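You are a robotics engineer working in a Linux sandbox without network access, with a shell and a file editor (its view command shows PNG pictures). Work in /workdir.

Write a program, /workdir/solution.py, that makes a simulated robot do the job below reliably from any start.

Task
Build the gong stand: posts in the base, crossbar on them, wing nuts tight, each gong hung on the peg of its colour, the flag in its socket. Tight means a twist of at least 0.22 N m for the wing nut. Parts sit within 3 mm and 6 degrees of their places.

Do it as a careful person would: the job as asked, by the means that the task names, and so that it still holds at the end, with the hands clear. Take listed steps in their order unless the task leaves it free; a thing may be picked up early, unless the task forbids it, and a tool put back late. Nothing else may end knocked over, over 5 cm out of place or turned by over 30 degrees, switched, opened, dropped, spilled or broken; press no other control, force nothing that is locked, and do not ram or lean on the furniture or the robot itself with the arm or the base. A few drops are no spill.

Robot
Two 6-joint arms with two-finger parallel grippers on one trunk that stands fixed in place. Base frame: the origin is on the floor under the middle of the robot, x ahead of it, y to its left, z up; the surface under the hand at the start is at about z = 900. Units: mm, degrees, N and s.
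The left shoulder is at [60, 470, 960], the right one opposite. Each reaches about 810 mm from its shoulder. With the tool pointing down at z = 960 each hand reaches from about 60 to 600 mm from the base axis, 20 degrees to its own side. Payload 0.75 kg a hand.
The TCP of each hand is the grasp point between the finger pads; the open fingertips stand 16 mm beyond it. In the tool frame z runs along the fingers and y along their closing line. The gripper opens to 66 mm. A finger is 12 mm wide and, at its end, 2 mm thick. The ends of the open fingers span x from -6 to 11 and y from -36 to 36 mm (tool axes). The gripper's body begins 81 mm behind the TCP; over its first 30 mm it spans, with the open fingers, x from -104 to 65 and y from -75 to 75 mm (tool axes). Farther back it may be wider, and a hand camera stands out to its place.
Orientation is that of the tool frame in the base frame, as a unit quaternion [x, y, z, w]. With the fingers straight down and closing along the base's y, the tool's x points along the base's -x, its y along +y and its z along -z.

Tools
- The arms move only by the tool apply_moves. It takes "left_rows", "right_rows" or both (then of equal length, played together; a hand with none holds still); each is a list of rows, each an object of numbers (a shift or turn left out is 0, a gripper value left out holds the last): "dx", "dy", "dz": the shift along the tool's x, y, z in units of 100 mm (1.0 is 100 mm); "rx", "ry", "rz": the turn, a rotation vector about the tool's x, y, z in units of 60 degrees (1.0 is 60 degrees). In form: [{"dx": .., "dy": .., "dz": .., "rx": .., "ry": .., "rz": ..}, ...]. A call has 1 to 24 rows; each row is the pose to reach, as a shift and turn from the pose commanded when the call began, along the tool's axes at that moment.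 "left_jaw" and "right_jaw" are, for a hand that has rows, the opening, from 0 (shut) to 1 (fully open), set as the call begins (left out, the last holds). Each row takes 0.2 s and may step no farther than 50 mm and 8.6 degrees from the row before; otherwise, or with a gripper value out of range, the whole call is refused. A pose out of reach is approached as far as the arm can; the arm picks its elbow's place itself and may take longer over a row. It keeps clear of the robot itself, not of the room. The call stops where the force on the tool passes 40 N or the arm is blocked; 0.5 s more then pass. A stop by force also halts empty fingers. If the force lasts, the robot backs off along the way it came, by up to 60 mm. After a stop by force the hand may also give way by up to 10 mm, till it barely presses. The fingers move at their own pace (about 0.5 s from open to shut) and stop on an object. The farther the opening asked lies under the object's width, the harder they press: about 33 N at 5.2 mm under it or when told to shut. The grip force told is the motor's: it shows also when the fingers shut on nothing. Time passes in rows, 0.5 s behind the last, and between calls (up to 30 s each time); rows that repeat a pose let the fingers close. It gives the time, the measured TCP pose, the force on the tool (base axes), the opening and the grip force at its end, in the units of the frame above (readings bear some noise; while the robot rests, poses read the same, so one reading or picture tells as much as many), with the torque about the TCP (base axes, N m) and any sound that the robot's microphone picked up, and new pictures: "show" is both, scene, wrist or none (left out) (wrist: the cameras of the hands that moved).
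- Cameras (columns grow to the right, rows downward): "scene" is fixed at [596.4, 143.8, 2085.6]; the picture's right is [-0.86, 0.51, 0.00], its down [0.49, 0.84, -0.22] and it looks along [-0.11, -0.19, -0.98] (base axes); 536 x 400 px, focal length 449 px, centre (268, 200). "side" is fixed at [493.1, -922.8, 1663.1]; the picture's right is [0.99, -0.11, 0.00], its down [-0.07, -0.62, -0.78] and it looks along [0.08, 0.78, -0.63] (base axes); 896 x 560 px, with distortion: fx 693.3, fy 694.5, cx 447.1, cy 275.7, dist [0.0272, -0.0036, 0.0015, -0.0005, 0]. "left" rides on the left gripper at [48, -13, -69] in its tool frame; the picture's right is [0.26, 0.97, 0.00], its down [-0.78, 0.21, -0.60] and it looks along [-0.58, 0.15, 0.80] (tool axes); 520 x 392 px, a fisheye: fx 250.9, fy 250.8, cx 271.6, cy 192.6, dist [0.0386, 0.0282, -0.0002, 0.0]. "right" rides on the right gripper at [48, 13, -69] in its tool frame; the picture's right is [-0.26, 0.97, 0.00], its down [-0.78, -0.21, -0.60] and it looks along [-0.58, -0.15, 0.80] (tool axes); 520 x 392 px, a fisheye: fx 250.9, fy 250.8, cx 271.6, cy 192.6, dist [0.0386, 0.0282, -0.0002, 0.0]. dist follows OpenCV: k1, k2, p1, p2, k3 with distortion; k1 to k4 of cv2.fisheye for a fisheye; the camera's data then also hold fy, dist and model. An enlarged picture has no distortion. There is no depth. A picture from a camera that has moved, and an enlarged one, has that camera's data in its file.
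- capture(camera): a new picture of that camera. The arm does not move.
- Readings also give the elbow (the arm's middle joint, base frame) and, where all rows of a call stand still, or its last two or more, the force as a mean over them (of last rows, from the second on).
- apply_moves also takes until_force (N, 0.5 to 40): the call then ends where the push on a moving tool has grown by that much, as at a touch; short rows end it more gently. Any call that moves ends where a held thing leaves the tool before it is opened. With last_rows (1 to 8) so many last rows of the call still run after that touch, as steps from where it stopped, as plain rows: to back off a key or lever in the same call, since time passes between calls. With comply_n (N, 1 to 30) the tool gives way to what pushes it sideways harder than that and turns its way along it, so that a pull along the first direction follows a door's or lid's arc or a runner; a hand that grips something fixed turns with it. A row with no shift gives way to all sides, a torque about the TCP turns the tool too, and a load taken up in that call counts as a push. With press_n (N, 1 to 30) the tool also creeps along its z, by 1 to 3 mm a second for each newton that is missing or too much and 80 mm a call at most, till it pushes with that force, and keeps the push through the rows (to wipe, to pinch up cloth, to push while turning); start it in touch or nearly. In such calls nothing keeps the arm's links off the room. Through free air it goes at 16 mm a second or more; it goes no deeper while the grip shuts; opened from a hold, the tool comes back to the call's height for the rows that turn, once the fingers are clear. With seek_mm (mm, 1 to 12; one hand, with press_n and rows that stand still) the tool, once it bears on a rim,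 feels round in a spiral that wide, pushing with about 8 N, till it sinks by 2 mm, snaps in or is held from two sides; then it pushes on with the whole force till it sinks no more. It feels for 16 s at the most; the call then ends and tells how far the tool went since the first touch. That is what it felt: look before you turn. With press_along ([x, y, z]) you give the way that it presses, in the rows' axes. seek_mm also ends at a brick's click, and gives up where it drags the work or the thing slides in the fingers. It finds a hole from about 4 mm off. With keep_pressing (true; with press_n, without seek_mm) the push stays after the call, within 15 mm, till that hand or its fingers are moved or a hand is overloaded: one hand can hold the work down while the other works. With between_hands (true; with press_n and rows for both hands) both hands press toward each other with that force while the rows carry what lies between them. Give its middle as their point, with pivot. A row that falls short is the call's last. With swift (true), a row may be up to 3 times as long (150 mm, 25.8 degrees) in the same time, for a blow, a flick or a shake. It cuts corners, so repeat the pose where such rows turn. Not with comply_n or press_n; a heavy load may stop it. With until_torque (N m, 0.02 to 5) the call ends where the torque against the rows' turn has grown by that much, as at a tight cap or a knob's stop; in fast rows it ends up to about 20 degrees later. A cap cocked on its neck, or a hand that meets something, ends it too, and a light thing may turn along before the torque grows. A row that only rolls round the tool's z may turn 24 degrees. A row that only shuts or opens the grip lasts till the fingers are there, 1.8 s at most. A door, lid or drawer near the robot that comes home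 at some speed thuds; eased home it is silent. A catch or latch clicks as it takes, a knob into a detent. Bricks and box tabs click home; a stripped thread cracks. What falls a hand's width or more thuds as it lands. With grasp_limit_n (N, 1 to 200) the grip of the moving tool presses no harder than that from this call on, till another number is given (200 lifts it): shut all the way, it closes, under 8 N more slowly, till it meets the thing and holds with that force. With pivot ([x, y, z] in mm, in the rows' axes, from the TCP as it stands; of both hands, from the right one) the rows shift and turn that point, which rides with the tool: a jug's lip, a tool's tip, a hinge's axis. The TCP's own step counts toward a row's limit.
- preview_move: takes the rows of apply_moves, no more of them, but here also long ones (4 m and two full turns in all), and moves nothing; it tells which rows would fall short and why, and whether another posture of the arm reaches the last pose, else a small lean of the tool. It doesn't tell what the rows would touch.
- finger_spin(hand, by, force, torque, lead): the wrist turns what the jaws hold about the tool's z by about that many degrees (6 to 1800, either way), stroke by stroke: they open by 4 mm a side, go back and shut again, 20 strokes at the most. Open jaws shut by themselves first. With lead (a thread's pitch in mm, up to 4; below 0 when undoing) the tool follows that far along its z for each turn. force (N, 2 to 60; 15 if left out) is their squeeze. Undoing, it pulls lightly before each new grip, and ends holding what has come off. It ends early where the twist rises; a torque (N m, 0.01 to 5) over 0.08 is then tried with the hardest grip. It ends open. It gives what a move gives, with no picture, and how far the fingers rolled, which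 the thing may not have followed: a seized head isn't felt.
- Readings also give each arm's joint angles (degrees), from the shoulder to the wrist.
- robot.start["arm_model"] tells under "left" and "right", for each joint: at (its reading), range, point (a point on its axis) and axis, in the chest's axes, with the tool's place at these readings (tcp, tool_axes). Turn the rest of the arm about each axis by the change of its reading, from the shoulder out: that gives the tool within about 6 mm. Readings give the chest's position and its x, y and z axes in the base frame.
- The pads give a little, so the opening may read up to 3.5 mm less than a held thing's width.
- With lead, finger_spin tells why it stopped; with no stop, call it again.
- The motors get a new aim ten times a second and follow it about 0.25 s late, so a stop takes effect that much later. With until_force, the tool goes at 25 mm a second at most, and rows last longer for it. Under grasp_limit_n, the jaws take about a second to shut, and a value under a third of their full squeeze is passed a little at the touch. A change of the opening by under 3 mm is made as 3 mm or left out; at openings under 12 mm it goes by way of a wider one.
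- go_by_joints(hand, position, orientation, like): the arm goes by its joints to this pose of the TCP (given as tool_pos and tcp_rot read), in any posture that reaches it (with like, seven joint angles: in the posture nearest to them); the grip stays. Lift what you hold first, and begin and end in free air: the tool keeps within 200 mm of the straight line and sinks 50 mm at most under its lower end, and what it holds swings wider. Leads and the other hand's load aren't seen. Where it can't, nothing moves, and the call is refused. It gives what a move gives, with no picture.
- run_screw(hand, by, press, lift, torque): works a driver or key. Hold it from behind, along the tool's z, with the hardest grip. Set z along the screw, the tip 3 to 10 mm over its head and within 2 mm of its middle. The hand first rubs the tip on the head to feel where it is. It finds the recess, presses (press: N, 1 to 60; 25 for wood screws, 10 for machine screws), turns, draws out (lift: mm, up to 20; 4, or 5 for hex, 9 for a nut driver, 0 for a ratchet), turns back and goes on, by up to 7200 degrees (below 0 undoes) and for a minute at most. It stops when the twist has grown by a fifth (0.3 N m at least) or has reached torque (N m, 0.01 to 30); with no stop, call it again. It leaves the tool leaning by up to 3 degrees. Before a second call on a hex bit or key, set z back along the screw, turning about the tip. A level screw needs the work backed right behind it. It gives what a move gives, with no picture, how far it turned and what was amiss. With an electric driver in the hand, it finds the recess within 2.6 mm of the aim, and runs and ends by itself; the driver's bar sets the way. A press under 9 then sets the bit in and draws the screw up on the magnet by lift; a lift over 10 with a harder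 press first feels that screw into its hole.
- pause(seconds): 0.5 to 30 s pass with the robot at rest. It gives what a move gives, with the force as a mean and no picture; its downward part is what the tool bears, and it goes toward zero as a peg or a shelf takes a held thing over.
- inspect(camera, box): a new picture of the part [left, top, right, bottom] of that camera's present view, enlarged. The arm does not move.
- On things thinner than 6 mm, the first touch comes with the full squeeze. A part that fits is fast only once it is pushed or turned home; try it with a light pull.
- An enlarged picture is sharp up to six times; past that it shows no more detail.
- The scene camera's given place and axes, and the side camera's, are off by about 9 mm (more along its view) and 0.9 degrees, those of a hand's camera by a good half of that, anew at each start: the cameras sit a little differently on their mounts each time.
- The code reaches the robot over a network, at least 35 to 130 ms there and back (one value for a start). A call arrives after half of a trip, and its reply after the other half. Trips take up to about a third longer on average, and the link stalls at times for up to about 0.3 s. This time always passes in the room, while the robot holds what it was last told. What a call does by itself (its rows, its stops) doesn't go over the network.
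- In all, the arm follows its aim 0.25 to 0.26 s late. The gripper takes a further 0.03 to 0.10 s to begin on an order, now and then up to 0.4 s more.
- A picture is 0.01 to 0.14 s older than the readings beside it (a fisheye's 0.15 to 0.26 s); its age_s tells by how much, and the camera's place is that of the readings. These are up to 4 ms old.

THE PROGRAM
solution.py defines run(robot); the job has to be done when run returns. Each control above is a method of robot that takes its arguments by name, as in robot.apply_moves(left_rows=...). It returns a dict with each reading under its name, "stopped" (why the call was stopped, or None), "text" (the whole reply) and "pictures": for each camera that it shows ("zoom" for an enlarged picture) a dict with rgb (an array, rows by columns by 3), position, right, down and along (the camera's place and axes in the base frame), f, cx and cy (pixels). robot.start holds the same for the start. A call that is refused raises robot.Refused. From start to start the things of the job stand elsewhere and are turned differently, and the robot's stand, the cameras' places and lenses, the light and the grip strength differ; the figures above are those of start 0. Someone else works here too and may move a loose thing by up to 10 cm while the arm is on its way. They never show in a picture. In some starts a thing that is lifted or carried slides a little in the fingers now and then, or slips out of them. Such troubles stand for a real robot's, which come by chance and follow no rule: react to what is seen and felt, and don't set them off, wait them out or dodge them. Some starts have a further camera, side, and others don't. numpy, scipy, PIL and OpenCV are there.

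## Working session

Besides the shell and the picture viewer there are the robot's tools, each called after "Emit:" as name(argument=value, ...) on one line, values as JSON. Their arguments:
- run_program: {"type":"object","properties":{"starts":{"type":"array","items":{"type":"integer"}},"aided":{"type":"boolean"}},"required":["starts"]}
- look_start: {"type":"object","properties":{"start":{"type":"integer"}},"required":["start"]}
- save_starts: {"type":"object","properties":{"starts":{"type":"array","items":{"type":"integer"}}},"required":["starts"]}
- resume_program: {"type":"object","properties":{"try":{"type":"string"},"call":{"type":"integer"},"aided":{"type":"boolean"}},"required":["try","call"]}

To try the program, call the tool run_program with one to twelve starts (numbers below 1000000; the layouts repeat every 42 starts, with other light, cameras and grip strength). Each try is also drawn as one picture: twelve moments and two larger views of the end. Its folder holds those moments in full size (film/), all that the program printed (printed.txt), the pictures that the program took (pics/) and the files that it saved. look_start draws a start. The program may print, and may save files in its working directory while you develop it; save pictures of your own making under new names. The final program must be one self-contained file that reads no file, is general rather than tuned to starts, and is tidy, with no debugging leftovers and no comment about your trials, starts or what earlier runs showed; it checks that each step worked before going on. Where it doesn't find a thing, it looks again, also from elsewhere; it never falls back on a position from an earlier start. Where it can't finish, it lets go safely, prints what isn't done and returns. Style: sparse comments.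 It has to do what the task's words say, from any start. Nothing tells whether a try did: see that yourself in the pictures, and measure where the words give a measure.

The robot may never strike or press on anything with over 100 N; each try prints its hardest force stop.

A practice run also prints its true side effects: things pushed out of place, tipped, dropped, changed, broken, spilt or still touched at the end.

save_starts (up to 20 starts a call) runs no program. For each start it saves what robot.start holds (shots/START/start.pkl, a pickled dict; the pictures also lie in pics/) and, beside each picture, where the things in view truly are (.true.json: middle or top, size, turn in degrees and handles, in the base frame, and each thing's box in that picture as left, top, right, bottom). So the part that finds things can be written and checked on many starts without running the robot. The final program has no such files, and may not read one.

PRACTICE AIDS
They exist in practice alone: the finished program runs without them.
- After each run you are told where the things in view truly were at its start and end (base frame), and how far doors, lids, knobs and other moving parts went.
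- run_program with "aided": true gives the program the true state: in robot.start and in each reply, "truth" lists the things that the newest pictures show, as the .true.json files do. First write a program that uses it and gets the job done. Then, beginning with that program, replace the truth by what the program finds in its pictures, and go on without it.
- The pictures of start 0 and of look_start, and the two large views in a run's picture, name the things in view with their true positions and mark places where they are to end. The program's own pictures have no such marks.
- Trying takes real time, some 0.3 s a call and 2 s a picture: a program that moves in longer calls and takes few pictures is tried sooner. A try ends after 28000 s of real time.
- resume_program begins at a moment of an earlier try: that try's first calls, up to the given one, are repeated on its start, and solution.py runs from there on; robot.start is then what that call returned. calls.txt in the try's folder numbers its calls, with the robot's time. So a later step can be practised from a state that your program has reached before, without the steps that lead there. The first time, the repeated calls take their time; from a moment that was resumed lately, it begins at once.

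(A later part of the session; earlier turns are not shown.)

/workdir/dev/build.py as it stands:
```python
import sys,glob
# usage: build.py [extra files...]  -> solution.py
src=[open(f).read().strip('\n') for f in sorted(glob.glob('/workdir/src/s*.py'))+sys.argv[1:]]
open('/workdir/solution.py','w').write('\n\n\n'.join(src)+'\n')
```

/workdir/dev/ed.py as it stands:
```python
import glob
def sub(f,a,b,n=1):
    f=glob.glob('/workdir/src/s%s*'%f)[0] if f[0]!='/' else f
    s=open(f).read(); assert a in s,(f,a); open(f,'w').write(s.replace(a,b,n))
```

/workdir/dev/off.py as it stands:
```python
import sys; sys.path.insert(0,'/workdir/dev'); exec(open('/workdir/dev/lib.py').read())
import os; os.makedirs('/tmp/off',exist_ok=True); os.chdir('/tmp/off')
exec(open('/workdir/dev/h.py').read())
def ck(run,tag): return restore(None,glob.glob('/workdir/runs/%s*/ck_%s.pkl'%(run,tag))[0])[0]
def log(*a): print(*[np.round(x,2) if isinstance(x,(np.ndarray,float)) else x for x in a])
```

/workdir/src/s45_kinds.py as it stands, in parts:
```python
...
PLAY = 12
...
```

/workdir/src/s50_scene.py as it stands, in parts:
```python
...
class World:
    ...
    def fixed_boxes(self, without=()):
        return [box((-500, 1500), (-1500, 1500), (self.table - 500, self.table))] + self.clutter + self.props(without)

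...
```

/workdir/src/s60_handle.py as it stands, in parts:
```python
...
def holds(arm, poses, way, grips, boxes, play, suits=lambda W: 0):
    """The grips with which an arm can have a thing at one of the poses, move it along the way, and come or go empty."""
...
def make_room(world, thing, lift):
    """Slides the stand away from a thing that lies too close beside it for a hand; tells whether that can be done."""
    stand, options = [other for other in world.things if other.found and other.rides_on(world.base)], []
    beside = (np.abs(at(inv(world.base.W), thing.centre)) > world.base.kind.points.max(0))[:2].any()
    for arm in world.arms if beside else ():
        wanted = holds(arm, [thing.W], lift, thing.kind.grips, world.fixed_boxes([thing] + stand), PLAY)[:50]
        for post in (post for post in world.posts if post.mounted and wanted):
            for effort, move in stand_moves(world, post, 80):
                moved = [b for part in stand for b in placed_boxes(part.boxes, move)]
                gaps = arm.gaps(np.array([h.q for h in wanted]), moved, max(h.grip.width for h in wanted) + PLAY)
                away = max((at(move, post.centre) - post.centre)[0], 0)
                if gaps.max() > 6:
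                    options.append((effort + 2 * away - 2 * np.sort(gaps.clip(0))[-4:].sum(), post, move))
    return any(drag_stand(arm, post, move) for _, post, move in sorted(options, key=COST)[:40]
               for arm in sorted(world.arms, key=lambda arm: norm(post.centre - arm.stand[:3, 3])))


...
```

```bash
cd /workdir; cat src/s75_nuts.py
```

```text
# ---------------------------------------------------------------- tightening the wing nuts

SEATED = SHOULDER + 14
BOSS = 17
FORK = BOSS + 2
TIGHT = .415


def fork_pose(arm, centre, yaw, tilt):
    """The fingertips on both sides of a point, with the tool leaning toward the shoulder."""
    outward = unit((centre - arm.stand[:3, 3]) * (1, 1, 0))
    R = rot(np.cross(outward, Z), tilt) @ frame(-Z, rot(Z, yaw) @ X)
    return pose(centre - R @ (4, 0, 16), R)


def least_tilt(arm, centre):
    tilts = np.arange(0, 46, 3)
    poses = np.array([fork_pose(arm, centre, 0, tilt) @ pose((4, 0, 0)) for tilt in tilts])
    spare = arm.chain.solve(inv(arm.foot.W) @ poses)[1]
    return float(np.interp(12, spare, tilts))


def draw_near(arm, post):
    """Slides one end of the stand toward the arm, till the hand can stand nearly upright over its nut."""
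    stud = at(post.W, (SEATED + 12) * Z)
    move = min(((effort + 10 * max(least_tilt(arm, at(move, stud)) - 11, 0), move)
                for effort, move in stand_moves(arm.world, post, 30)), key=COST)[1]
    if norm(at(move, stud) - stud) >= 8 and not drag_stand(arm, post, move):
        raise Trouble("no grip to draw the stand near")


def turn_fork(arm, fork, span):
    """One stroke; gives how far it went, and whether it ended because the nut bears."""
    start, back = arm.W, 0.0
    for _ in range(8):
        path = arm.path_through([fork(a) for a in np.linspace(back, span, int((span - back) / 7) + 3)[1:]])
        stopped = arm.play(path, touching=True, until_torque=.15)
        back = (yaw_of(start[:3, 1]) - yaw_of(arm.W[:3, 1]) + 5) % 360 - 5 if stopped else span
        if stopped:
            back += 4
            arm.line(fork(back), touching=True)
        if arm.wrench[5] > .14 or back > span - 5 or norm(arm.wrench[:3]) > 14:
            break
    return back, arm.wrench[5] > .14


def pull_tight(arm, start, centre):
    """Pinches the boss as well and turns on about the stud in small steps; gives the turn and the twist that it met."""
    arm.settle(start, 1.5, tries=4)
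    arm.ease()
    arm.set_jaw(0)
    turn = 0
    with contextlib.suppress(NoWay):
        while arm.wrench[5] < TIGHT and turn < 54 and arm.q[5] < arm.chain.high[5] - 7 and abs(arm.width - BOSS) < 5:
            arm.line(twist(np.r_[0, 0, 0, 0, 0, -turn - 3], centre) @ start, touching=True)
            turn += 3
    return turn, arm.wrench[5]


def tighten(world, nut, post):
    """Runs a nut down by its wings, the fingers standing beside its boss like a fork, till the twist is reached."""
    arm = min(world.arms, key=lambda arm: norm(post.centre - arm.stand[:3, 3]))
    for _ in range(2):
        if least_tilt(arm, at(post.W, (SEATED + 12) * Z)) > 14:
            draw_near(arm, post)

    def fork(back, up=0.0):
        centre = at(nut.W, 7 * Z) + up * Z
        return fork_pose(arm, centre, yaw - back, least_tilt(arm, centre + 5 * Z))

    def first_posture(up):
        centre, wings = at(nut.W, 7 * Z) + up * Z, yaw_of(nut.W[:3, 0])
        options = [(q, a) for a in (wings + 80, wings + 260)
                   for q in arm.solve(fork_pose(arm, centre, a, least_tilt(arm, centre + 5 * Z)))[0]
                   if abs(q[3]) < 90 and q[5] > arm.chain.low[5] + 6]
        return min(options, key=lambda option: option[0][5])

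    def see(anew=False):
        near = at(nut.W, box_points((-25, 25), (-25, 25), (-40, 25)))
        if False in world.look(arm.name, [post, world.bar], near, 3):
            world.base.loosen((2, 2, 0, 0, 0, 3), nut.W)
            if not world.sight(world.base, ("scene",)):
                raise Lost(world.base)
            world.look(arm.name, [post, world.bar], near, 3)
        if anew:
            world.spin(nut, arm.name)
        if not world.sight(nut, (arm.name,)):
            raise Lost(nut)

    arm.set_jaw(50)
    q, yaw = first_posture(35)
    go(arm, q)
    see(anew=True)
    for stroke in range(20):
        q, yaw = first_posture(6)
        arm.play(joint_path(arm.q, q, 4 + int(np.abs(q - arm.q).max() / 22)), swift=True)
        see()
        if stroke == 2:
            world.threaded.add(nut)
        arm.line(fork(0))
        arm.settle(fork(0), 1.2, tries=4)
        arm.set_jaw(FORK)
        back, bears = turn_fork(arm, fork, arm.chain.high[5] - 12 - arm.q[5])
        more, torque = pull_tight(arm, fork(back - 6, -2), nut.W[:3, 3]) if bears else (0, 0)
        back += max(more - 6, 0)
        turn = max(back + (yaw_of(nut.W[:3, 0]) + 45 - yaw + 90) % 180 - 90, 0)
        arm.line(shifted(arm.W, 2 * Z), touching=True, jaw=42)
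        nut.T = nut.T @ pose((0, 0, -turn / 360), rot(Z, -turn))
        nut.loosen((.3, .3, .2, .7, .7, 12))
        world.jostle()
        arm.line(fork(back - 10, 35 if torque > TIGHT else 6), jaw=50)
        if torque > TIGHT:
            see()
            if at(inv(world.bar.W), nut.W[:3, 3])[2] > SEATED - SHOULDER + 2.5:
                nut.loosen((0, 0, 2, 0, 0, 0))
                raise Lost(nut)
            world.tight.add(nut)
            return
    raise Trouble("a wing nut doesn't come tight")
```

```bash
cd /workdir/dev; export OMP_NUM_THREADS=1 OPENBLAS_NUM_THREADS=1 PYTHONPATH=.:$PYTHONPATH; python3 - <<'E'
from ed import sub
sub('60',"holds(arm, [thing.W], lift, kind.grips, boxes, play)]","holds(arm, [thing.W], lift, thing.grips, boxes, play)]")
sub('60',"holds(arm, goals, way, kind.grips + [h.grip","holds(arm, goals, way, thing.grips + [h.grip")
sub('60',"for grip in kind.grips if a.arm is b.arm","for grip in thing.grips if a.arm is b.arm")
sub('60',"boxes, kind = world.fixed_boxes([thing]), thing.kind\n    holder =","boxes = world.fixed_boxes([thing])\n    holder =")
sub('60',"passable, room = kind.size > 50,","passable, room = thing.kind.size > 50,")
sub('60',"for grip in post.kind.grips if","for grip in post.grips if")
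sub('60',"lift, thing.kind.grips, world.fixed_boxes([thing] + stand)","lift, thing.grips, world.fixed_boxes([thing] + stand)")
sub('60',"lift, thing.kind.grips, boxes, PLAY / 2)]","lift, thing.grips, boxes, PLAY / 2)]")
E
sed -i 's/thing\.kind\.grips/thing.grips/g' ../src/s50_scene.py ../src/s55_survey.py ../src/s80_job.py
grep -n "def plan" -A30 ../src/s60_handle.py | grep -n "kind"; sed -n 120,200p h.py; cat m1.py; python3 build.py; python3 lint.py; cat kinsim.py | head -60
```

```text
14:211-    passable, room = thing.kind.size > 50, 3.5 + 2 * thing.fumbled
    k=[s for st in STAGES for s in st].index(step) if STAGES else -1
    if trouble is None and w.robot: checkpoint(w,CKTAG[0]+str(k),ORDER)
    log('STEP',k,step.name)
    try: return _attempt(w,step,trouble,afresh)
    except Exception as t: _report(w,t); raise
_stages=stages_of; ORDER=[]
def stages_of(w):
    st=_stages(w)
    if not ORDER: ORDER[:]=[w.things.index(s.thing) for s in st[2]]
    elif ORDER!=[w.things.index(s.thing) for s in st[2]]:
        n=[w.things[i] for i in ORDER]; P=functools.partial
        st[2]=[s._replace(thing=a,do=P(start_nut,w,a,p)) for s,a,p in zip(st[2],n,w.posts)]; st[3]=[s._replace(thing=a,do=P(tighten,w,a,p)) for s,a,p in zip(st[3],n,w.posts)]
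    STAGES[:]=st
    log(*[(th.name,th.centre[:2].round().tolist()) for th in w.things],w.pegs); return st
DROPPED=collections.Counter(); DROPS={}; DR=np.random.default_rng(); _send3=Arm.send; DROPAT=[None]
def _send4(self,aims,jaw=None,**how):
    key=self.held and self.held.name.split()[-1]
    if key and DROPS.get(key,0)>DROPPED[id(self.held)] and jaw is None and not self.world.other(self).held and len(aims)>4 and DR.random()<(.55 if len(aims)>11 else .22):
        DROPPED[id(self.held)]+=1; n=DR.integers(1,len(aims)); _send3(self,aims[:n],**how); log('FORCED DROP',self.held.name,self.held.centre.round())
        held,self.held=self.held,None; _send3(self,[self.aim]*3,self.width+5); _send3(self,[self.aim]*3,0); self.held=held; aims=[self.aim]
    return _send3(self,aims,jaw,**how)
Arm.send=_send4
_find=Survey.find
def _find2(s,thing,last=None):
    t=time.time(); r=_find(s,thing,last); log('find',s.camera,thing.name,r,thing.centre.round(),thing.W[2,:3].round(1),'%.0fs'%(time.time()-t)); return r
Survey.find=_find2
def summary(): print('troubles',list(collections.Counter(l.split('TROUBLE ')[1][:44] for l in LOGF if 'TROUBLE' in l).items())[:6],'sim',SIMT[0])

_bp=best_pose; WORLD=[None]
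def best_pose(clues,table):
    t=time.time(); q,W=_bp(clues,table); ims=[]
    for c in clues:
        v=c.whole; k=300/max(v.width,v.height); im=cv2.resize(v.rgb,None,fx=k,fy=k,interpolation=cv2.INTER_CUBIC)[:,:,::-1].copy()
        for p in Outline(v,[(c.kind.shape,W)],c.screens,c.spot).uv: cv2.circle(im,tuple(int(x*16) for x in (p+.5)*k),10,(0,255,0),-1,cv2.LINE_AA,4)
        ims.append(cv2.copyMakeBorder(im[:300,:300],0,300-min(len(im),300),0,300-min(im.shape[1],300),0))
    im=np.hstack(ims); cv2.putText(im,'%.2f'%q,(4,20),0,.6,(0,255,255),2); cv2.imwrite('h%04d.jpg'%NCALL[0],im)
    if WORLD[0]:
        w=WORLD[0]; ids={id(t.kind.shape):i for i,t in enumerate(w.things)}; ids.update({id(FINGERS[1]):'f1',id(FINGERS[-1]):'f-1',id(HAND_SHAPE):'h',id(FOREARM_SHAPE):'a',id(OWN_HAND_SHAPE):'o'})
        pickle.dump([dict(rgb=c.whole.rgb.copy(),T=c.whole.T,focal=c.whole.focal,centre=c.whole.centre,spot=c.spot,kind=ids[id(c.kind.shape)],screens=[(ids[id(a)],b) for a,b in c.screens],q=q,W=W) for c in clues],open('h%04d.pkl'%NCALL[0],'wb'))
    log('HUNT %.2f %.0fs'%(q,time.time()-t),clues[0].spot.round(),at(W,clues[0].kind.centre).round(),W[2,:3].round(1)); return q,W
_spots=Survey.clues
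def _spots2(s,thing,last,tried):
    r=_spots(s,thing,last,tried); WORLD[0]=s.world; log('spots',s.camera,thing.name,last.round(),[x.spot.round().tolist() for x in r[:4]]); return r
Survey.clues=_spots2
_run=run
@guarded
def run(robot):
    _run(robot); summary()
unused []
undefined set()
lines 3020 long []
over120 0
624 # Rows of z, least and most x, inner and outer y of a finger
860 # Degrees that each joint gives way: per metre of lever to elbow, wrist and tool, per litre of load, and by friction
1485 # Gleams and threads drown the outline in a very close picture; few edges, or edges far off, may be chance.
1981 # Only the fingers stay dark through all the pictures.
[(3006, 'print("The %s hand can\'t withdraw yet: %s." % (arm.name, trouble))'), (3016, 'print("Gave up: %s." % trouble)'), (3019, 'print("Not done: %s." % ", ".join(left) if left else "The gong stand is built.")')]
# kinematic stand-in for the robot: tests planning and routing only
exec(open('/workdir/dev/off.py').read())
import numpy as np
EXPECT={}; STROKES=collections.Counter(); ROWS=[0]; NR=np.random.default_rng(1)
def _send(self,aims,jaw=None,**how):
    ROWS[0]+=len(aims)+2.5
    if jaw is not None: self.width=max(jaw,EXPECT.pop('w',0)) if jaw==0 else jaw
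    self.aim=aims[-1]; self.joints.read=self.aim+(NR.normal(size=6)*.05 if jaw is None else 0); self.joints.nudge(0); self.wrench=np.zeros(6)
Arm.send=_send
Arm.lag=lambda s,q,w:np.zeros(6)
Arm.go_by_joints=lambda s,q:s.send([q])
_obs=World.observe; NOTE[0]=False
World.look=lambda s,c,things,*a,**k:[True]*len(things)
World.picture=lambda *a,**k:None
World.observe=lambda *a,**k:True
_co=close_on
def close_on(arm,thing,grip): EXPECT['w']=grip.width-.7; _co(arm,thing,grip)
_to=take_over
def take_over(arm,thing):
    _to(arm,thing); P=arm.W@pose((4.5,0,10)); d=NR.normal(size=6)*(.6,0,.6,.5,1.2,.5)
    thing.T=inv(arm.W)@P@twist(d,0*Z)@inv(P)@thing.W
def turn_fork(arm,fork,span):
    arm.play(arm.path_through([fork(a) for a in np.linspace(0,span,30)[1:]]),touching=True)
    STROKES[arm.name]+=1
    if STROKES[arm.name]%3==0:
        n=min(arm.world.nuts,key=lambda n:norm(n.centre-arm.W[:3,3])); n.T[2,3]=126.5; return span-40,True
    return span,False
pull_tight=lambda arm,s,c:(10,.5)
_rel=Seat.release
def release(s,*a):
    s.thing.T=inv(s.arm.W)@shifted(s.goal(),-Z*3.2*('gong' in s.thing.name)); _rel(s,*a)
Seat.probe=lambda s:None
Seat.doubts=lambda s:[(0,X)]
Seat.release=release
def world_of(s):
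    class Rb: start=start(s)
    w=World(Rb); T=truth(s); w.robot=None
    from_truth(w,T); w.pegs=dict(zip(COLOURS,PEGS))
    for t in w.things: t.fade(0); t.loosen(6*[.01])
    v=w.whole['scene']
    for t in 2*[w.base,w.bar,w.gong_holder,w.post_holder]:
        t.loosen((.5,.5,.1,.1,.1,.5)); _obs(w,v,'scene',t,least=.35)
    v.T=w.cameras['scene'].W
    World.picture=lambda *a,**k:v
    global top_view
    def tv(world,camera):
        (x0,x1),(y0,y1)=AREA; x,y=np.meshgrid(np.arange(x0,x1),np.arange(y1,y0,-1)); uv=v.pixels(np.dstack([x,y,np.full(x.shape,900.)])); eye=v.T[:3,3]
        return View(dict(rgb=np.clip(v.sample(uv),1,255)*v.inside(uv,0)[...,None],f=eye[2]-900,position=eye,cx=eye[0]-x0+.5,cy=y1-eye[1]+.5,right=X,down=-Y,along=-Z))
    top_view=tv; sv=Survey(w); w.rim=sv.outline()
    own=[t for t in w.things]
    w.clutter=[b for b in sv.clutter() if b[0][0,3]>w.base.centre[0]+30 and min(t.kind.cloud.gaps(t.W,[b])[0] for t in own)>8]
    World.picture=lambda *a,**k:None
    clear_view(w)
    return w
LINES=[]
def log(*a): LINES.append(' '.join(str(np.round(x,2)) if isinstance(x,(np.ndarray,float)) else str(x) for x in a))
def job(w,tag,k0=0):
    if not hasattr(w,'first') or w.first is None: w.first=None; w.rim=np.r_[w.rim,[(1,0,-w.base.centre[0]-35)]]
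    b0=w.base.W.copy(); out=[]; t0=time.time(); ROWS[0]=0; STROKES.clear()
    global TRIES; TRIES=3; ORDER.clear(); LINES.clear(); failed=False
```

```bash
cd /workdir/dev; export OMP_NUM_THREADS=1 OPENBLAS_NUM_THREADS=1 PYTHONPATH=.:$PYTHONPATH; sed -n 60,90p kinsim.py; timeout 500 python3 kinsim.py 3 2>&1 | tail -4 | cut -c1-300
```

```text
    global TRIES; TRIES=3; ORDER.clear(); LINES.clear(); failed=False
    try: build(w,stages_of(w))
    except Exception as e: failed=True; checkpoint(w,'%s_fail'%tag); LINES.append('TROUBLE '+repr(e))
    for l in LINES:
        if l.startswith('STEP'): out.append(l.split()[1])
        for key,c in (('pass_to','h'),('put_down','r'),('draw_near','d'),('RAKE','k')):
            if l.startswith(key): out[-1]+=c
        if l.startswith('TROUBLE'): out[-1]+='['+l[16:230 if 'BUG' in l else 70]+']'
    if failed: out.append('FAIL')
    print(tag,' '.join(o for o in out if not o.isdigit()),'| cpu %.0f move %.0f base %.0f %.0f'%(time.time()-t0,ROWS[0]*.2,norm((w.base.W-b0)[:3,3]),angle(w.base.W[:3,0],b0[:3,0])),flush=True)
if __name__=='__main__':
    for s in sys.argv[1:]:
        job(ck(s,'0') if '_' in s else world_of(int(s)),s)
3 2h 5d 7h 9h 11h | cpu 69 move 759 base 24 10
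```

```bash
cd /workdir/dev; export PYTHONPATH=.:$PYTHONPATH; python3 build.py h.py m1.py; cd ..; rm -rf src_bak_046; cp -r src src_bak_046; df -h . | tail -1
```

```text
/dev/vda        252G   12G   70G  15% /
```

Emit:
run_program(starts=[143,136,144,145,146,147,148,149])

```text
start 143: the program ran to its end; ended at 2025 s after 1150 calls; force stops 0; side effects: none; picture: runs/046_start143/film.png
truly, at the start (base frame, mm): gong stand base middle [530.0, -99.0, 917.0], turned -89.0 degrees; square post middle [524.0, -315.0, 974.0], turned -79.0 degrees; square post middle [533.0, -364.0, 974.0], turned -79.0 degrees; white gong middle [435.0, 207.0, 942.0], turned -105.0 degrees; yellow gong middle [494.0, 131.0, 940.0], turned -105.0 degrees; orange gong middle [523.0, 244.0, 938.0], turned -105.0 degrees; red gong middle [450.0, 263.0, 936.0], turned -105.0 degrees; green gong middle [509.0, 188.0, 935.0], turned -105.0 degrees; blue gong middle [420.0, 151.0, 933.0], turned -105.0 degrees; crossbar middle [424.0, -134.0, 914.0], turned -88.0 degrees; wind flag middle [546.0, -429.0, 942.0], turned -79.0 degrees; wing nut middle [348.0, -148.0, 908.0], turned 111.0 degrees; wing nut middle [406.0, -408.0, 908.0], turned -29.0 degrees; empty rifle magazine middle [625.0, 585.0, 927.0], turned -78.0 degrees; hex key middle [625.0, 480.0, 902.0], turned -70.0 degrees
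truly, at the end (base frame, mm): gong stand base middle [473.0, -78.0, 917.0], turned -70.0 degrees; square post middle [426.0, 49.0, 977.0], turned 18.0 degrees; square post middle [519.0, -205.0, 977.0], turned 17.0 degrees; white gong middle [414.0, 10.0, 1003.0], turned -70.0 degrees; yellow gong middle [430.0, -35.0, 1005.0], turned 110.0 degrees; orange gong middle [445.0, -75.0, 1007.0], turned 111.0 degrees; red gong middle [459.0, -113.0, 1009.0], turned 110.0 degrees; green gong middle [472.0, -148.0, 1011.0], turned 110.0 degrees; blue gong middle [485.0, -183.0, 1012.0], turned 111.0 degrees; crossbar middle [460.0, -82.0, 1034.0], turned -70.0 degrees; wind flag middle [477.0, -93.0, 1071.0], turned -70.0 degrees; wing nut middle [426.0, 49.0, 1045.0], turned 107.0 degrees; wing nut middle [519.0, -205.0, 1045.0], turned 165.0 degrees; post holder middle [533.0, -365.0, 912.0], turned -79.0 degrees; empty rifle magazine middle [625.0, 585.0, 927.0], turned -78.0 degrees; hex key middle [625.0, 480.0, 902.0], turned -70.0 degrees
truly, parts that move: kitchen scale tare button slides from 0 (shut) to 2 (open) mm: -0 at the start, -0 to -0 on the way, -0 at the end; top store unit drawer slides from 0 (shut) to 475 (open) mm: 0 at the start, 0 to 0 on the way, 0 at the end
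The gong stand is built.
troubles [('Slipped the crossbar slipped from the right ', 1), ('Lost the blue gong is not where it was thoug', 1), ('Slipped the white gong slipped from the left', 2)] sim 2025.1
calls 1150 real 2219

start 136: the program ran to its end; ended at 1805 s after 1117 calls; force stops 0; side effects: none; picture: runs/046_start136/film.png
truly, at the start (base frame, mm): gong stand base middle [390.0, -102.0, 917.0], turned -87.0 degrees; square post middle [378.0, -315.0, 974.0], turned -91.0 degrees; square post middle [377.0, -365.0, 974.0], turned -91.0 degrees; white gong middle [342.0, 191.0, 942.0], turned -92.0 degrees; yellow gong middle [416.0, 131.0, 940.0], turned -92.0 degrees; orange gong middle [419.0, 247.0, 938.0], turned -92.0 degrees; red gong middle [343.0, 249.0, 936.0], turned -92.0 degrees; green gong middle [418.0, 189.0, 935.0], turned -92.0 degrees; blue gong middle [340.0, 133.0, 933.0], turned -92.0 degrees; crossbar middle [273.0, -101.0, 914.0], turned -87.0 degrees; wind flag middle [376.0, -431.0, 942.0], turned -91.0 degrees; wing nut middle [314.0, -421.0, 908.0], turned 101.0 degrees; wing nut middle [323.0, -310.0, 908.0], turned -101.0 degrees; slotted gong holder middle [380.0, 190.0, 908.0], turned -92.0 degrees; post holder middle [377.0, -365.0, 912.0], turned -91.0 degrees; wax tin lid middle [525.0, -220.0, 919.0], turned -90.0 degrees
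truly, at the end (base frame, mm): gong stand base middle [390.0, -102.0, 917.0], turned -87.0 degrees; square post middle [381.0, 33.0, 977.0], turned -89.0 degrees; square post middle [398.0, -237.0, 977.0], turned 1.0 degrees; white gong middle [358.0, -1.0, 1003.0], turned -86.0 degrees; yellow gong middle [361.0, -48.0, 1005.0], turned -86.0 degrees; orange gong middle [363.0, -91.0, 1007.0], turned -86.0 degrees; red gong middle [366.0, -131.0, 1009.0], turned 93.0 degrees; green gong middle [368.0, -169.0, 1011.0], turned 93.0 degrees; blue gong middle [370.0, -205.0, 1012.0], turned 93.0 degrees; crossbar middle [376.0, -102.0, 1034.0], turned -86.0 degrees; wind flag middle [389.0, -116.0, 1071.0], turned -86.0 degrees; wing nut middle [397.0, -237.0, 1045.0], turned 147.0 degrees; wing nut middle [381.0, 33.0, 1045.0], turned 77.0 degrees; post holder middle [377.0, -365.0, 912.0], turned -91.0 degrees; empty rifle magazine middle [525.0, 585.0, 927.0], turned -78.0 degrees; hex key middle [525.0, 480.0, 902.0], turned -70.0 degrees
The gong stand is built.
troubles [('Trouble the crossbar sticks push_home<lay_ba', 2), ('Lost the crossbar is not where it was though', 1), ('Lost the blue gong is not where it was thoug', 1)] sim 1805.3
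calls 1117 real 2122

start 144: the program ran to its end; ended at 1776 s after 998 calls; force stops 0; side effects: none; picture: runs/046_start144/film.png
truly, at the start (base frame, mm): gong stand base middle [476.0, -17.0, 917.0], turned 89.0 degrees; square post middle [415.0, -225.0, 974.0], turned -75.0 degrees; square post middle [428.0, -274.0, 974.0], turned -75.0 degrees; white gong middle [354.0, 288.0, 942.0], turned -86.0 degrees; yellow gong middle [434.0, 236.0, 940.0], turned -86.0 degrees; orange gong middle [426.0, 351.0, 938.0], turned -86.0 degrees; red gong middle [350.0, 346.0, 936.0], turned -86.0 degrees; green gong middle [430.0, 294.0, 935.0], turned -86.0 degrees; blue gong middle [358.0, 230.0, 933.0], turned -86.0 degrees; crossbar middle [355.0, 2.0, 914.0], turned -76.0 degrees; wind flag middle [445.0, -338.0, 942.0], turned -76.0 degrees; wing nut middle [293.0, -349.0, 908.0], turned -88.0 degrees; wing nut middle [317.0, -195.0, 908.0], turned 78.0 degrees; slotted gong holder middle [392.0, 291.0, 908.0], turned -86.0 degrees; post holder middle [428.0, -274.0, 912.0], turned -75.0 degrees; wax tin lid middle [575.0, -120.0, 919.0], turned -90.0 degrees
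truly, at the end (base frame, mm): gong stand base middle [476.0, -18.0, 917.0], turned 89.0 degrees; square post middle [477.0, 118.0, 977.0], turned -3.0 degrees; square post middle [474.0, -153.0, 977.0], turned 177.0 degrees; white gong middle [451.0, 85.0, 1003.0], turned -90.0 degrees; yellow gong middle [451.0, 38.0, 1005.0], turned -91.0 degrees; orange gong middle [451.0, -5.0, 1007.0], turned -90.0 degrees; red gong middle [450.0, -45.0, 1009.0], turned -90.0 degrees; green gong middle [450.0, -83.0, 1011.0], turned 89.0 degrees; blue gong middle [450.0, -120.0, 1012.0], turned 89.0 degrees; crossbar middle [463.0, -17.0, 1034.0], turned -91.0 degrees; wind flag middle [475.0, -35.0, 1070.0], turned -91.0 degrees; wing nut middle [474.0, -153.0, 1045.0], turned 133.0 degrees; wing nut middle [477.0, 118.0, 1045.0], turned 89.0 degrees; hex key middle [575.0, 580.0, 902.0], turned -70.0 degrees; slotted gong holder middle [391.0, 291.0, 908.0], turned -86.0 degrees; empty rifle magazine middle [575.0, 685.0, 927.0], turned -78.0 degrees
truly, parts that move: top store unit drawer slides from 0 (shut) to 475 (open) mm: 0 at the start, 0 to 0 on the way, 0 at the end; kitchen scale tare button slides from 0 (shut) to 2 (open) mm: -0 at the start, -0 to -0 on the way, -0 at the end
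The gong stand is built.
troubles [('Lost the wing nut is not where it was though', 1)] sim 1775.5
calls 998 real 2101

start 145: the program ran to its end; ended at 1798 s after 1069 calls; force stops 0; side effects: none; picture: runs/046_start145/film.png
truly, at the start (base frame, mm): gong stand base middle [521.0, -99.0, 917.0], turned -86.0 degrees; square post middle [543.0, -328.0, 974.0], turned -111.0 degrees; square post middle [525.0, -375.0, 974.0], turned -111.0 degrees; white gong middle [439.0, 236.0, 942.0], turned -108.0 degrees; yellow gong middle [494.0, 158.0, 940.0], turned -108.0 degrees; orange gong middle [529.0, 268.0, 938.0], turned -108.0 degrees; red gong middle [457.0, 292.0, 936.0], turned -108.0 degrees; green gong middle [512.0, 213.0, 935.0], turned -108.0 degrees; blue gong middle [421.0, 181.0, 933.0], turned -108.0 degrees; crossbar middle [395.0, -83.0, 914.0], turned 97.0 degrees; wind flag middle [501.0, -437.0, 942.0], turned -111.0 degrees; wing nut middle [408.0, -422.0, 908.0], turned 128.0 degrees; wing nut middle [409.0, -339.0, 908.0], turned -27.0 degrees; post holder middle [525.0, -375.0, 912.0], turned -111.0 degrees; empty rifle magazine middle [625.0, 585.0, 927.0], turned -78.0 degrees; wax tin lid middle [625.0, -220.0, 919.0], turned -90.0 degrees
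truly, at the end (base frame, mm): gong stand base middle [470.0, -85.0, 917.0], turned -69.0 degrees; square post middle [422.0, 41.0, 977.0], turned -71.0 degrees; square post middle [518.0, -211.0, 977.0], turned -72.0 degrees; white gong middle [409.0, 0.0, 1003.0], turned -69.0 degrees; yellow gong middle [426.0, -43.0, 1005.0], turned 111.0 degrees; orange gong middle [443.0, -83.0, 1007.0], turned 111.0 degrees; red gong middle [456.0, -121.0, 1009.0], turned 111.0 degrees; green gong middle [470.0, -156.0, 1011.0], turned 111.0 degrees; blue gong middle [484.0, -190.0, 1012.0], turned 111.0 degrees; crossbar middle [457.0, -90.0, 1034.0], turned -69.0 degrees; wind flag middle [474.0, -100.0, 1071.0], turned -69.0 degrees; wing nut middle [518.0, -211.0, 1045.0], turned 153.0 degrees; wing nut middle [421.0, 41.0, 1045.0], turned 108.0 degrees; post holder middle [525.0, -376.0, 912.0], turned -111.0 degrees; empty rifle magazine middle [625.0, 585.0, 927.0], turned -78.0 degrees; hex key middle [625.0, 480.0, 902.0], turned -70.0 degrees
truly, parts that move: top store unit drawer slides from 0 (shut) to 475 (open) mm: 0 at the start, 0 to 0 on the way, 0 at the end
The gong stand is built.
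troubles [] sim 1797.9
calls 1069 real 2047

start 146: the program ran to its end; ended at 1552 s after 893 calls; force stops 0; side effects: none; picture: runs/046_start146/film.png
truly, at the start (base frame, mm): gong stand base middle [408.0, 18.0, 917.0], turned -98.0 degrees; square post middle [411.0, -261.0, 974.0], turned -100.0 degrees; square post middle [403.0, -311.0, 974.0], turned -100.0 degrees; white gong middle [359.0, 314.0, 942.0], turned -85.0 degrees; yellow gong middle [439.0, 263.0, 940.0], turned -85.0 degrees; orange gong middle [429.0, 378.0, 938.0], turned -85.0 degrees; red gong middle [354.0, 372.0, 936.0], turned -85.0 degrees; green gong middle [434.0, 320.0, 935.0], turned -85.0 degrees; blue gong middle [364.0, 256.0, 933.0], turned -85.0 degrees; crossbar middle [307.0, 56.0, 914.0], turned -91.0 degrees; wind flag middle [392.0, -376.0, 942.0], turned -100.0 degrees; wing nut middle [246.0, 13.0, 908.0], turned -110.0 degrees; wing nut middle [305.0, -351.0, 908.0], turned 27.0 degrees; slotted gong holder middle [396.0, 317.0, 908.0], turned -85.0 degrees; wax tin lid middle [525.0, -120.0, 919.0], turned -90.0 degrees; felt wax dauber middle [515.0, -195.0, 927.0], turned -90.0 degrees
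truly, at the end (base frame, mm): gong stand base middle [409.0, 17.0, 917.0], turned -98.0 degrees; square post middle [427.0, 150.0, 977.0], turned -10.0 degrees; square post middle [391.0, -117.0, 977.0], turned -100.0 degrees; white gong middle [398.0, 121.0, 1003.0], turned -98.0 degrees; yellow gong middle [393.0, 74.0, 1005.0], turned -98.0 degrees; orange gong middle [387.0, 32.0, 1007.0], turned -97.0 degrees; red gong middle [381.0, -8.0, 1009.0], turned -98.0 degrees; green gong middle [376.0, -46.0, 1011.0], turned -100.0 degrees; blue gong middle [371.0, -83.0, 1012.0], turned -98.0 degrees; crossbar middle [396.0, 18.0, 1034.0], turned -98.0 degrees; wind flag middle [407.0, 1.0, 1071.0], turned -97.0 degrees; wing nut middle [427.0, 150.0, 1045.0], turned 77.0 degrees; wing nut middle [391.0, -117.0, 1045.0], turned 152.0 degrees; hex key middle [525.0, 580.0, 902.0], turned -70.0 degrees; empty rifle magazine middle [525.0, 685.0, 927.0], turned -78.0 degrees; post holder middle [400.0, -311.0, 912.0], turned -100.0 degrees
truly, parts that move: top store unit drawer slides from 0 (shut) to 475 (open) mm: 0 at the start, 0 to 0 on the way, 0 at the end
The gong stand is built.
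troubles [] sim 1551.8
calls 893 real 1816

start 147: the program ran to its end; ended at 1745 s after 1023 calls; force stops 0; side effects: none; picture: runs/046_start147/film.png
truly, at the start (base frame, mm): gong stand base middle [475.0, 51.0, 917.0], turned -93.0 degrees; square post middle [497.0, -181.0, 974.0], turned -104.0 degrees; square post middle [485.0, -229.0, 974.0], turned -104.0 degrees; white gong middle [400.0, 325.0, 942.0], turned -87.0 degrees; yellow gong middle [479.0, 271.0, 940.0], turned -87.0 degrees; orange gong middle [472.0, 387.0, 938.0], turned -87.0 degrees; red gong middle [396.0, 383.0, 936.0], turned -87.0 degrees; green gong middle [475.0, 329.0, 935.0], turned -87.0 degrees; blue gong middle [403.0, 267.0, 933.0], turned -87.0 degrees; crossbar middle [379.0, 40.0, 914.0], turned -92.0 degrees; wind flag middle [468.0, -293.0, 942.0], turned -104.0 degrees; wing nut middle [308.0, -142.0, 908.0], turned -86.0 degrees; wing nut middle [394.0, -213.0, 908.0], turned 36.0 degrees; slotted gong holder middle [438.0, 327.0, 908.0], turned -87.0 degrees; post holder middle [485.0, -229.0, 912.0], turned -104.0 degrees; wax tin lid middle [575.0, -70.0, 919.0], turned -90.0 degrees
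truly, at the end (base frame, mm): gong stand base middle [474.0, 50.0, 917.0], turned -93.0 degrees; square post middle [482.0, 185.0, 977.0], turned 84.0 degrees; square post middle [466.0, -85.0, 977.0], turned -96.0 degrees; white gong middle [455.0, 154.0, 1003.0], turned -93.0 degrees; yellow gong middle [452.0, 106.0, 1005.0], turned -93.0 degrees; orange gong middle [449.0, 64.0, 1007.0], turned -93.0 degrees; red gong middle [449.0, 23.0, 1009.0], turned -94.0 degrees; green gong middle [445.0, -14.0, 1011.0], turned -93.0 degrees; blue gong middle [443.0, -51.0, 1012.0], turned -93.0 degrees; crossbar middle [461.0, 51.0, 1034.0], turned -93.0 degrees; wind flag middle [473.0, 33.0, 1071.0], turned -93.0 degrees; wing nut middle [482.0, 185.0, 1045.0], turned 96.0 degrees; wing nut middle [466.0, -85.0, 1045.0], turned 83.0 degrees; slotted gong holder middle [439.0, 326.0, 908.0], turned -87.0 degrees; hex key middle [575.0, 630.0, 902.0], turned -70.0 degrees; empty rifle magazine middle [575.0, 735.0, 927.0], turned -78.0 degrees
The gong stand is built.
troubles [] sim 1745.0
calls 1023 real 2001

start 148: the program ran to its end; ended at 1667 s after 934 calls; force stops 0; side effects: none; picture: runs/046_start148/film.png
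truly, at the start (base frame, mm): gong stand base middle [452.0, 17.0, 917.0], turned -88.0 degrees; square post middle [469.0, -194.0, 974.0], turned -88.0 degrees; square post middle [471.0, -244.0, 974.0], turned -88.0 degrees; white gong middle [386.0, 309.0, 942.0], turned -104.0 degrees; yellow gong middle [446.0, 234.0, 940.0], turned -104.0 degrees; orange gong middle [474.0, 347.0, 938.0], turned -104.0 degrees; red gong middle [400.0, 365.0, 936.0], turned -104.0 degrees; green gong middle [460.0, 291.0, 935.0], turned -104.0 degrees; blue gong middle [372.0, 253.0, 933.0], turned -104.0 degrees; crossbar middle [362.0, -10.0, 914.0], turned -89.0 degrees; wind flag middle [473.0, -311.0, 942.0], turned -88.0 degrees; wing nut middle [383.0, -224.0, 908.0], turned -54.0 degrees; wing nut middle [331.0, -327.0, 908.0], turned 83.0 degrees; slotted gong holder middle [423.0, 300.0, 908.0], turned -104.0 degrees; post holder middle [471.0, -244.0, 912.0], turned -88.0 degrees; wax tin lid middle [575.0, -120.0, 919.0], turned -90.0 degrees
truly, at the end (base frame, mm): gong stand base middle [451.0, 16.0, 917.0], turned -89.0 degrees; square post middle [448.0, 151.0, 977.0], turned -2.0 degrees; square post middle [454.0, -119.0, 977.0], turned -92.0 degrees; white gong middle [425.0, 119.0, 1003.0], turned -89.0 degrees; yellow gong middle [425.0, 72.0, 1005.0], turned -89.0 degrees; orange gong middle [426.0, 29.0, 1007.0], turned -90.0 degrees; red gong middle [427.0, -11.0, 1009.0], turned -89.0 degrees; green gong middle [427.0, -49.0, 1011.0], turned -89.0 degrees; blue gong middle [428.0, -86.0, 1012.0], turned 91.0 degrees; crossbar middle [438.0, 17.0, 1034.0], turned -89.0 degrees; wind flag middle [451.0, 1.0, 1071.0], turned -89.0 degrees; wing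 nut middle [448.0, 151.0, 1045.0], turned 98.0 degrees; wing nut middle [453.0, -119.0, 1045.0], turned 146.0 degrees; hex key middle [575.0, 580.0, 902.0], turned -70.0 degrees; slotted gong holder middle [423.0, 302.0, 908.0], turned -104.0 degrees; empty rifle magazine middle [575.0, 685.0, 927.0], turned -78.0 degrees
truly, parts that move: top store unit drawer slides from 0 (shut) to 475 (open) mm: 0 at the start, 0 to 0 on the way, 0 at the end
The gong stand is built.
troubles [] sim 1666.6
calls 934 real 1884

start 149: the program ran to its end; ended at 1544 s after 884 calls; force stops 0; side effects: none; picture: runs/046_start149/film.png
truly, at the start (base frame, mm): gong stand base middle [503.0, 23.0, 917.0], turned -97.0 degrees; square post middle [499.0, -177.0, 974.0], turned -85.0 degrees; square post middle [503.0, -226.0, 974.0], turned -85.0 degrees; white gong middle [464.0, 283.0, 942.0], turned -90.0 degrees; yellow gong middle [540.0, 225.0, 940.0], turned -90.0 degrees; orange gong middle [540.0, 341.0, 938.0], turned -90.0 degrees; red gong middle [464.0, 341.0, 936.0], turned -90.0 degrees; green gong middle [540.0, 283.0, 935.0], turned -90.0 degrees; blue gong middle [464.0, 225.0, 933.0], turned -90.0 degrees; crossbar middle [378.0, 7.0, 914.0], turned -86.0 degrees; wind flag middle [509.0, -293.0, 942.0], turned -85.0 degrees; wing nut middle [432.0, -228.0, 908.0], turned 127.0 degrees; wing nut middle [398.0, -328.0, 908.0], turned 162.0 degrees; slotted gong holder middle [502.0, 283.0, 908.0], turned -90.0 degrees; post holder middle [503.0, -226.0, 912.0], turned -85.0 degrees; wax tin lid middle [625.0, -120.0, 919.0], turned -90.0 degrees
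truly, at the end (base frame, mm): gong stand base middle [503.0, 22.0, 917.0], turned -97.0 degrees; square post middle [520.0, 157.0, 977.0], turned 80.0 degrees; square post middle [486.0, -112.0, 977.0], turned -99.0 degrees; white gong middle [490.0, 127.0, 1003.0], turned -97.0 degrees; yellow gong middle [485.0, 80.0, 1005.0], turned -97.0 degrees; orange gong middle [480.0, 37.0, 1007.0], turned -97.0 degrees; red gong middle [475.0, -2.0, 1009.0], turned -97.0 degrees; green gong middle [470.0, -40.0, 1011.0], turned -97.0 degrees; blue gong middle [466.0, -77.0, 1012.0], turned -96.0 degrees; crossbar middle [490.0, 24.0, 1034.0], turned -97.0 degrees; wind flag middle [518.0, 20.0, 1071.0], turned -7.0 degrees; wing nut middle [520.0, 157.0, 1045.0], turned 94.0 degrees; wing nut middle [486.0, -112.0, 1045.0], turned 145.0 degrees; hex key middle [625.0, 580.0, 902.0], turned -70.0 degrees; empty rifle magazine middle [625.0, 685.0, 927.0], turned -78.0 degrees; slotted gong holder middle [502.0, 283.0, 908.0], turned -90.0 degrees
truly, parts that move: top store unit drawer slides from 0 (shut) to 475 (open) mm: 0 at the start, 0 to 0 on the way, 0 at the end
The gong stand is built.
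troubles [] sim 1543.6
calls 884 real 1828
```

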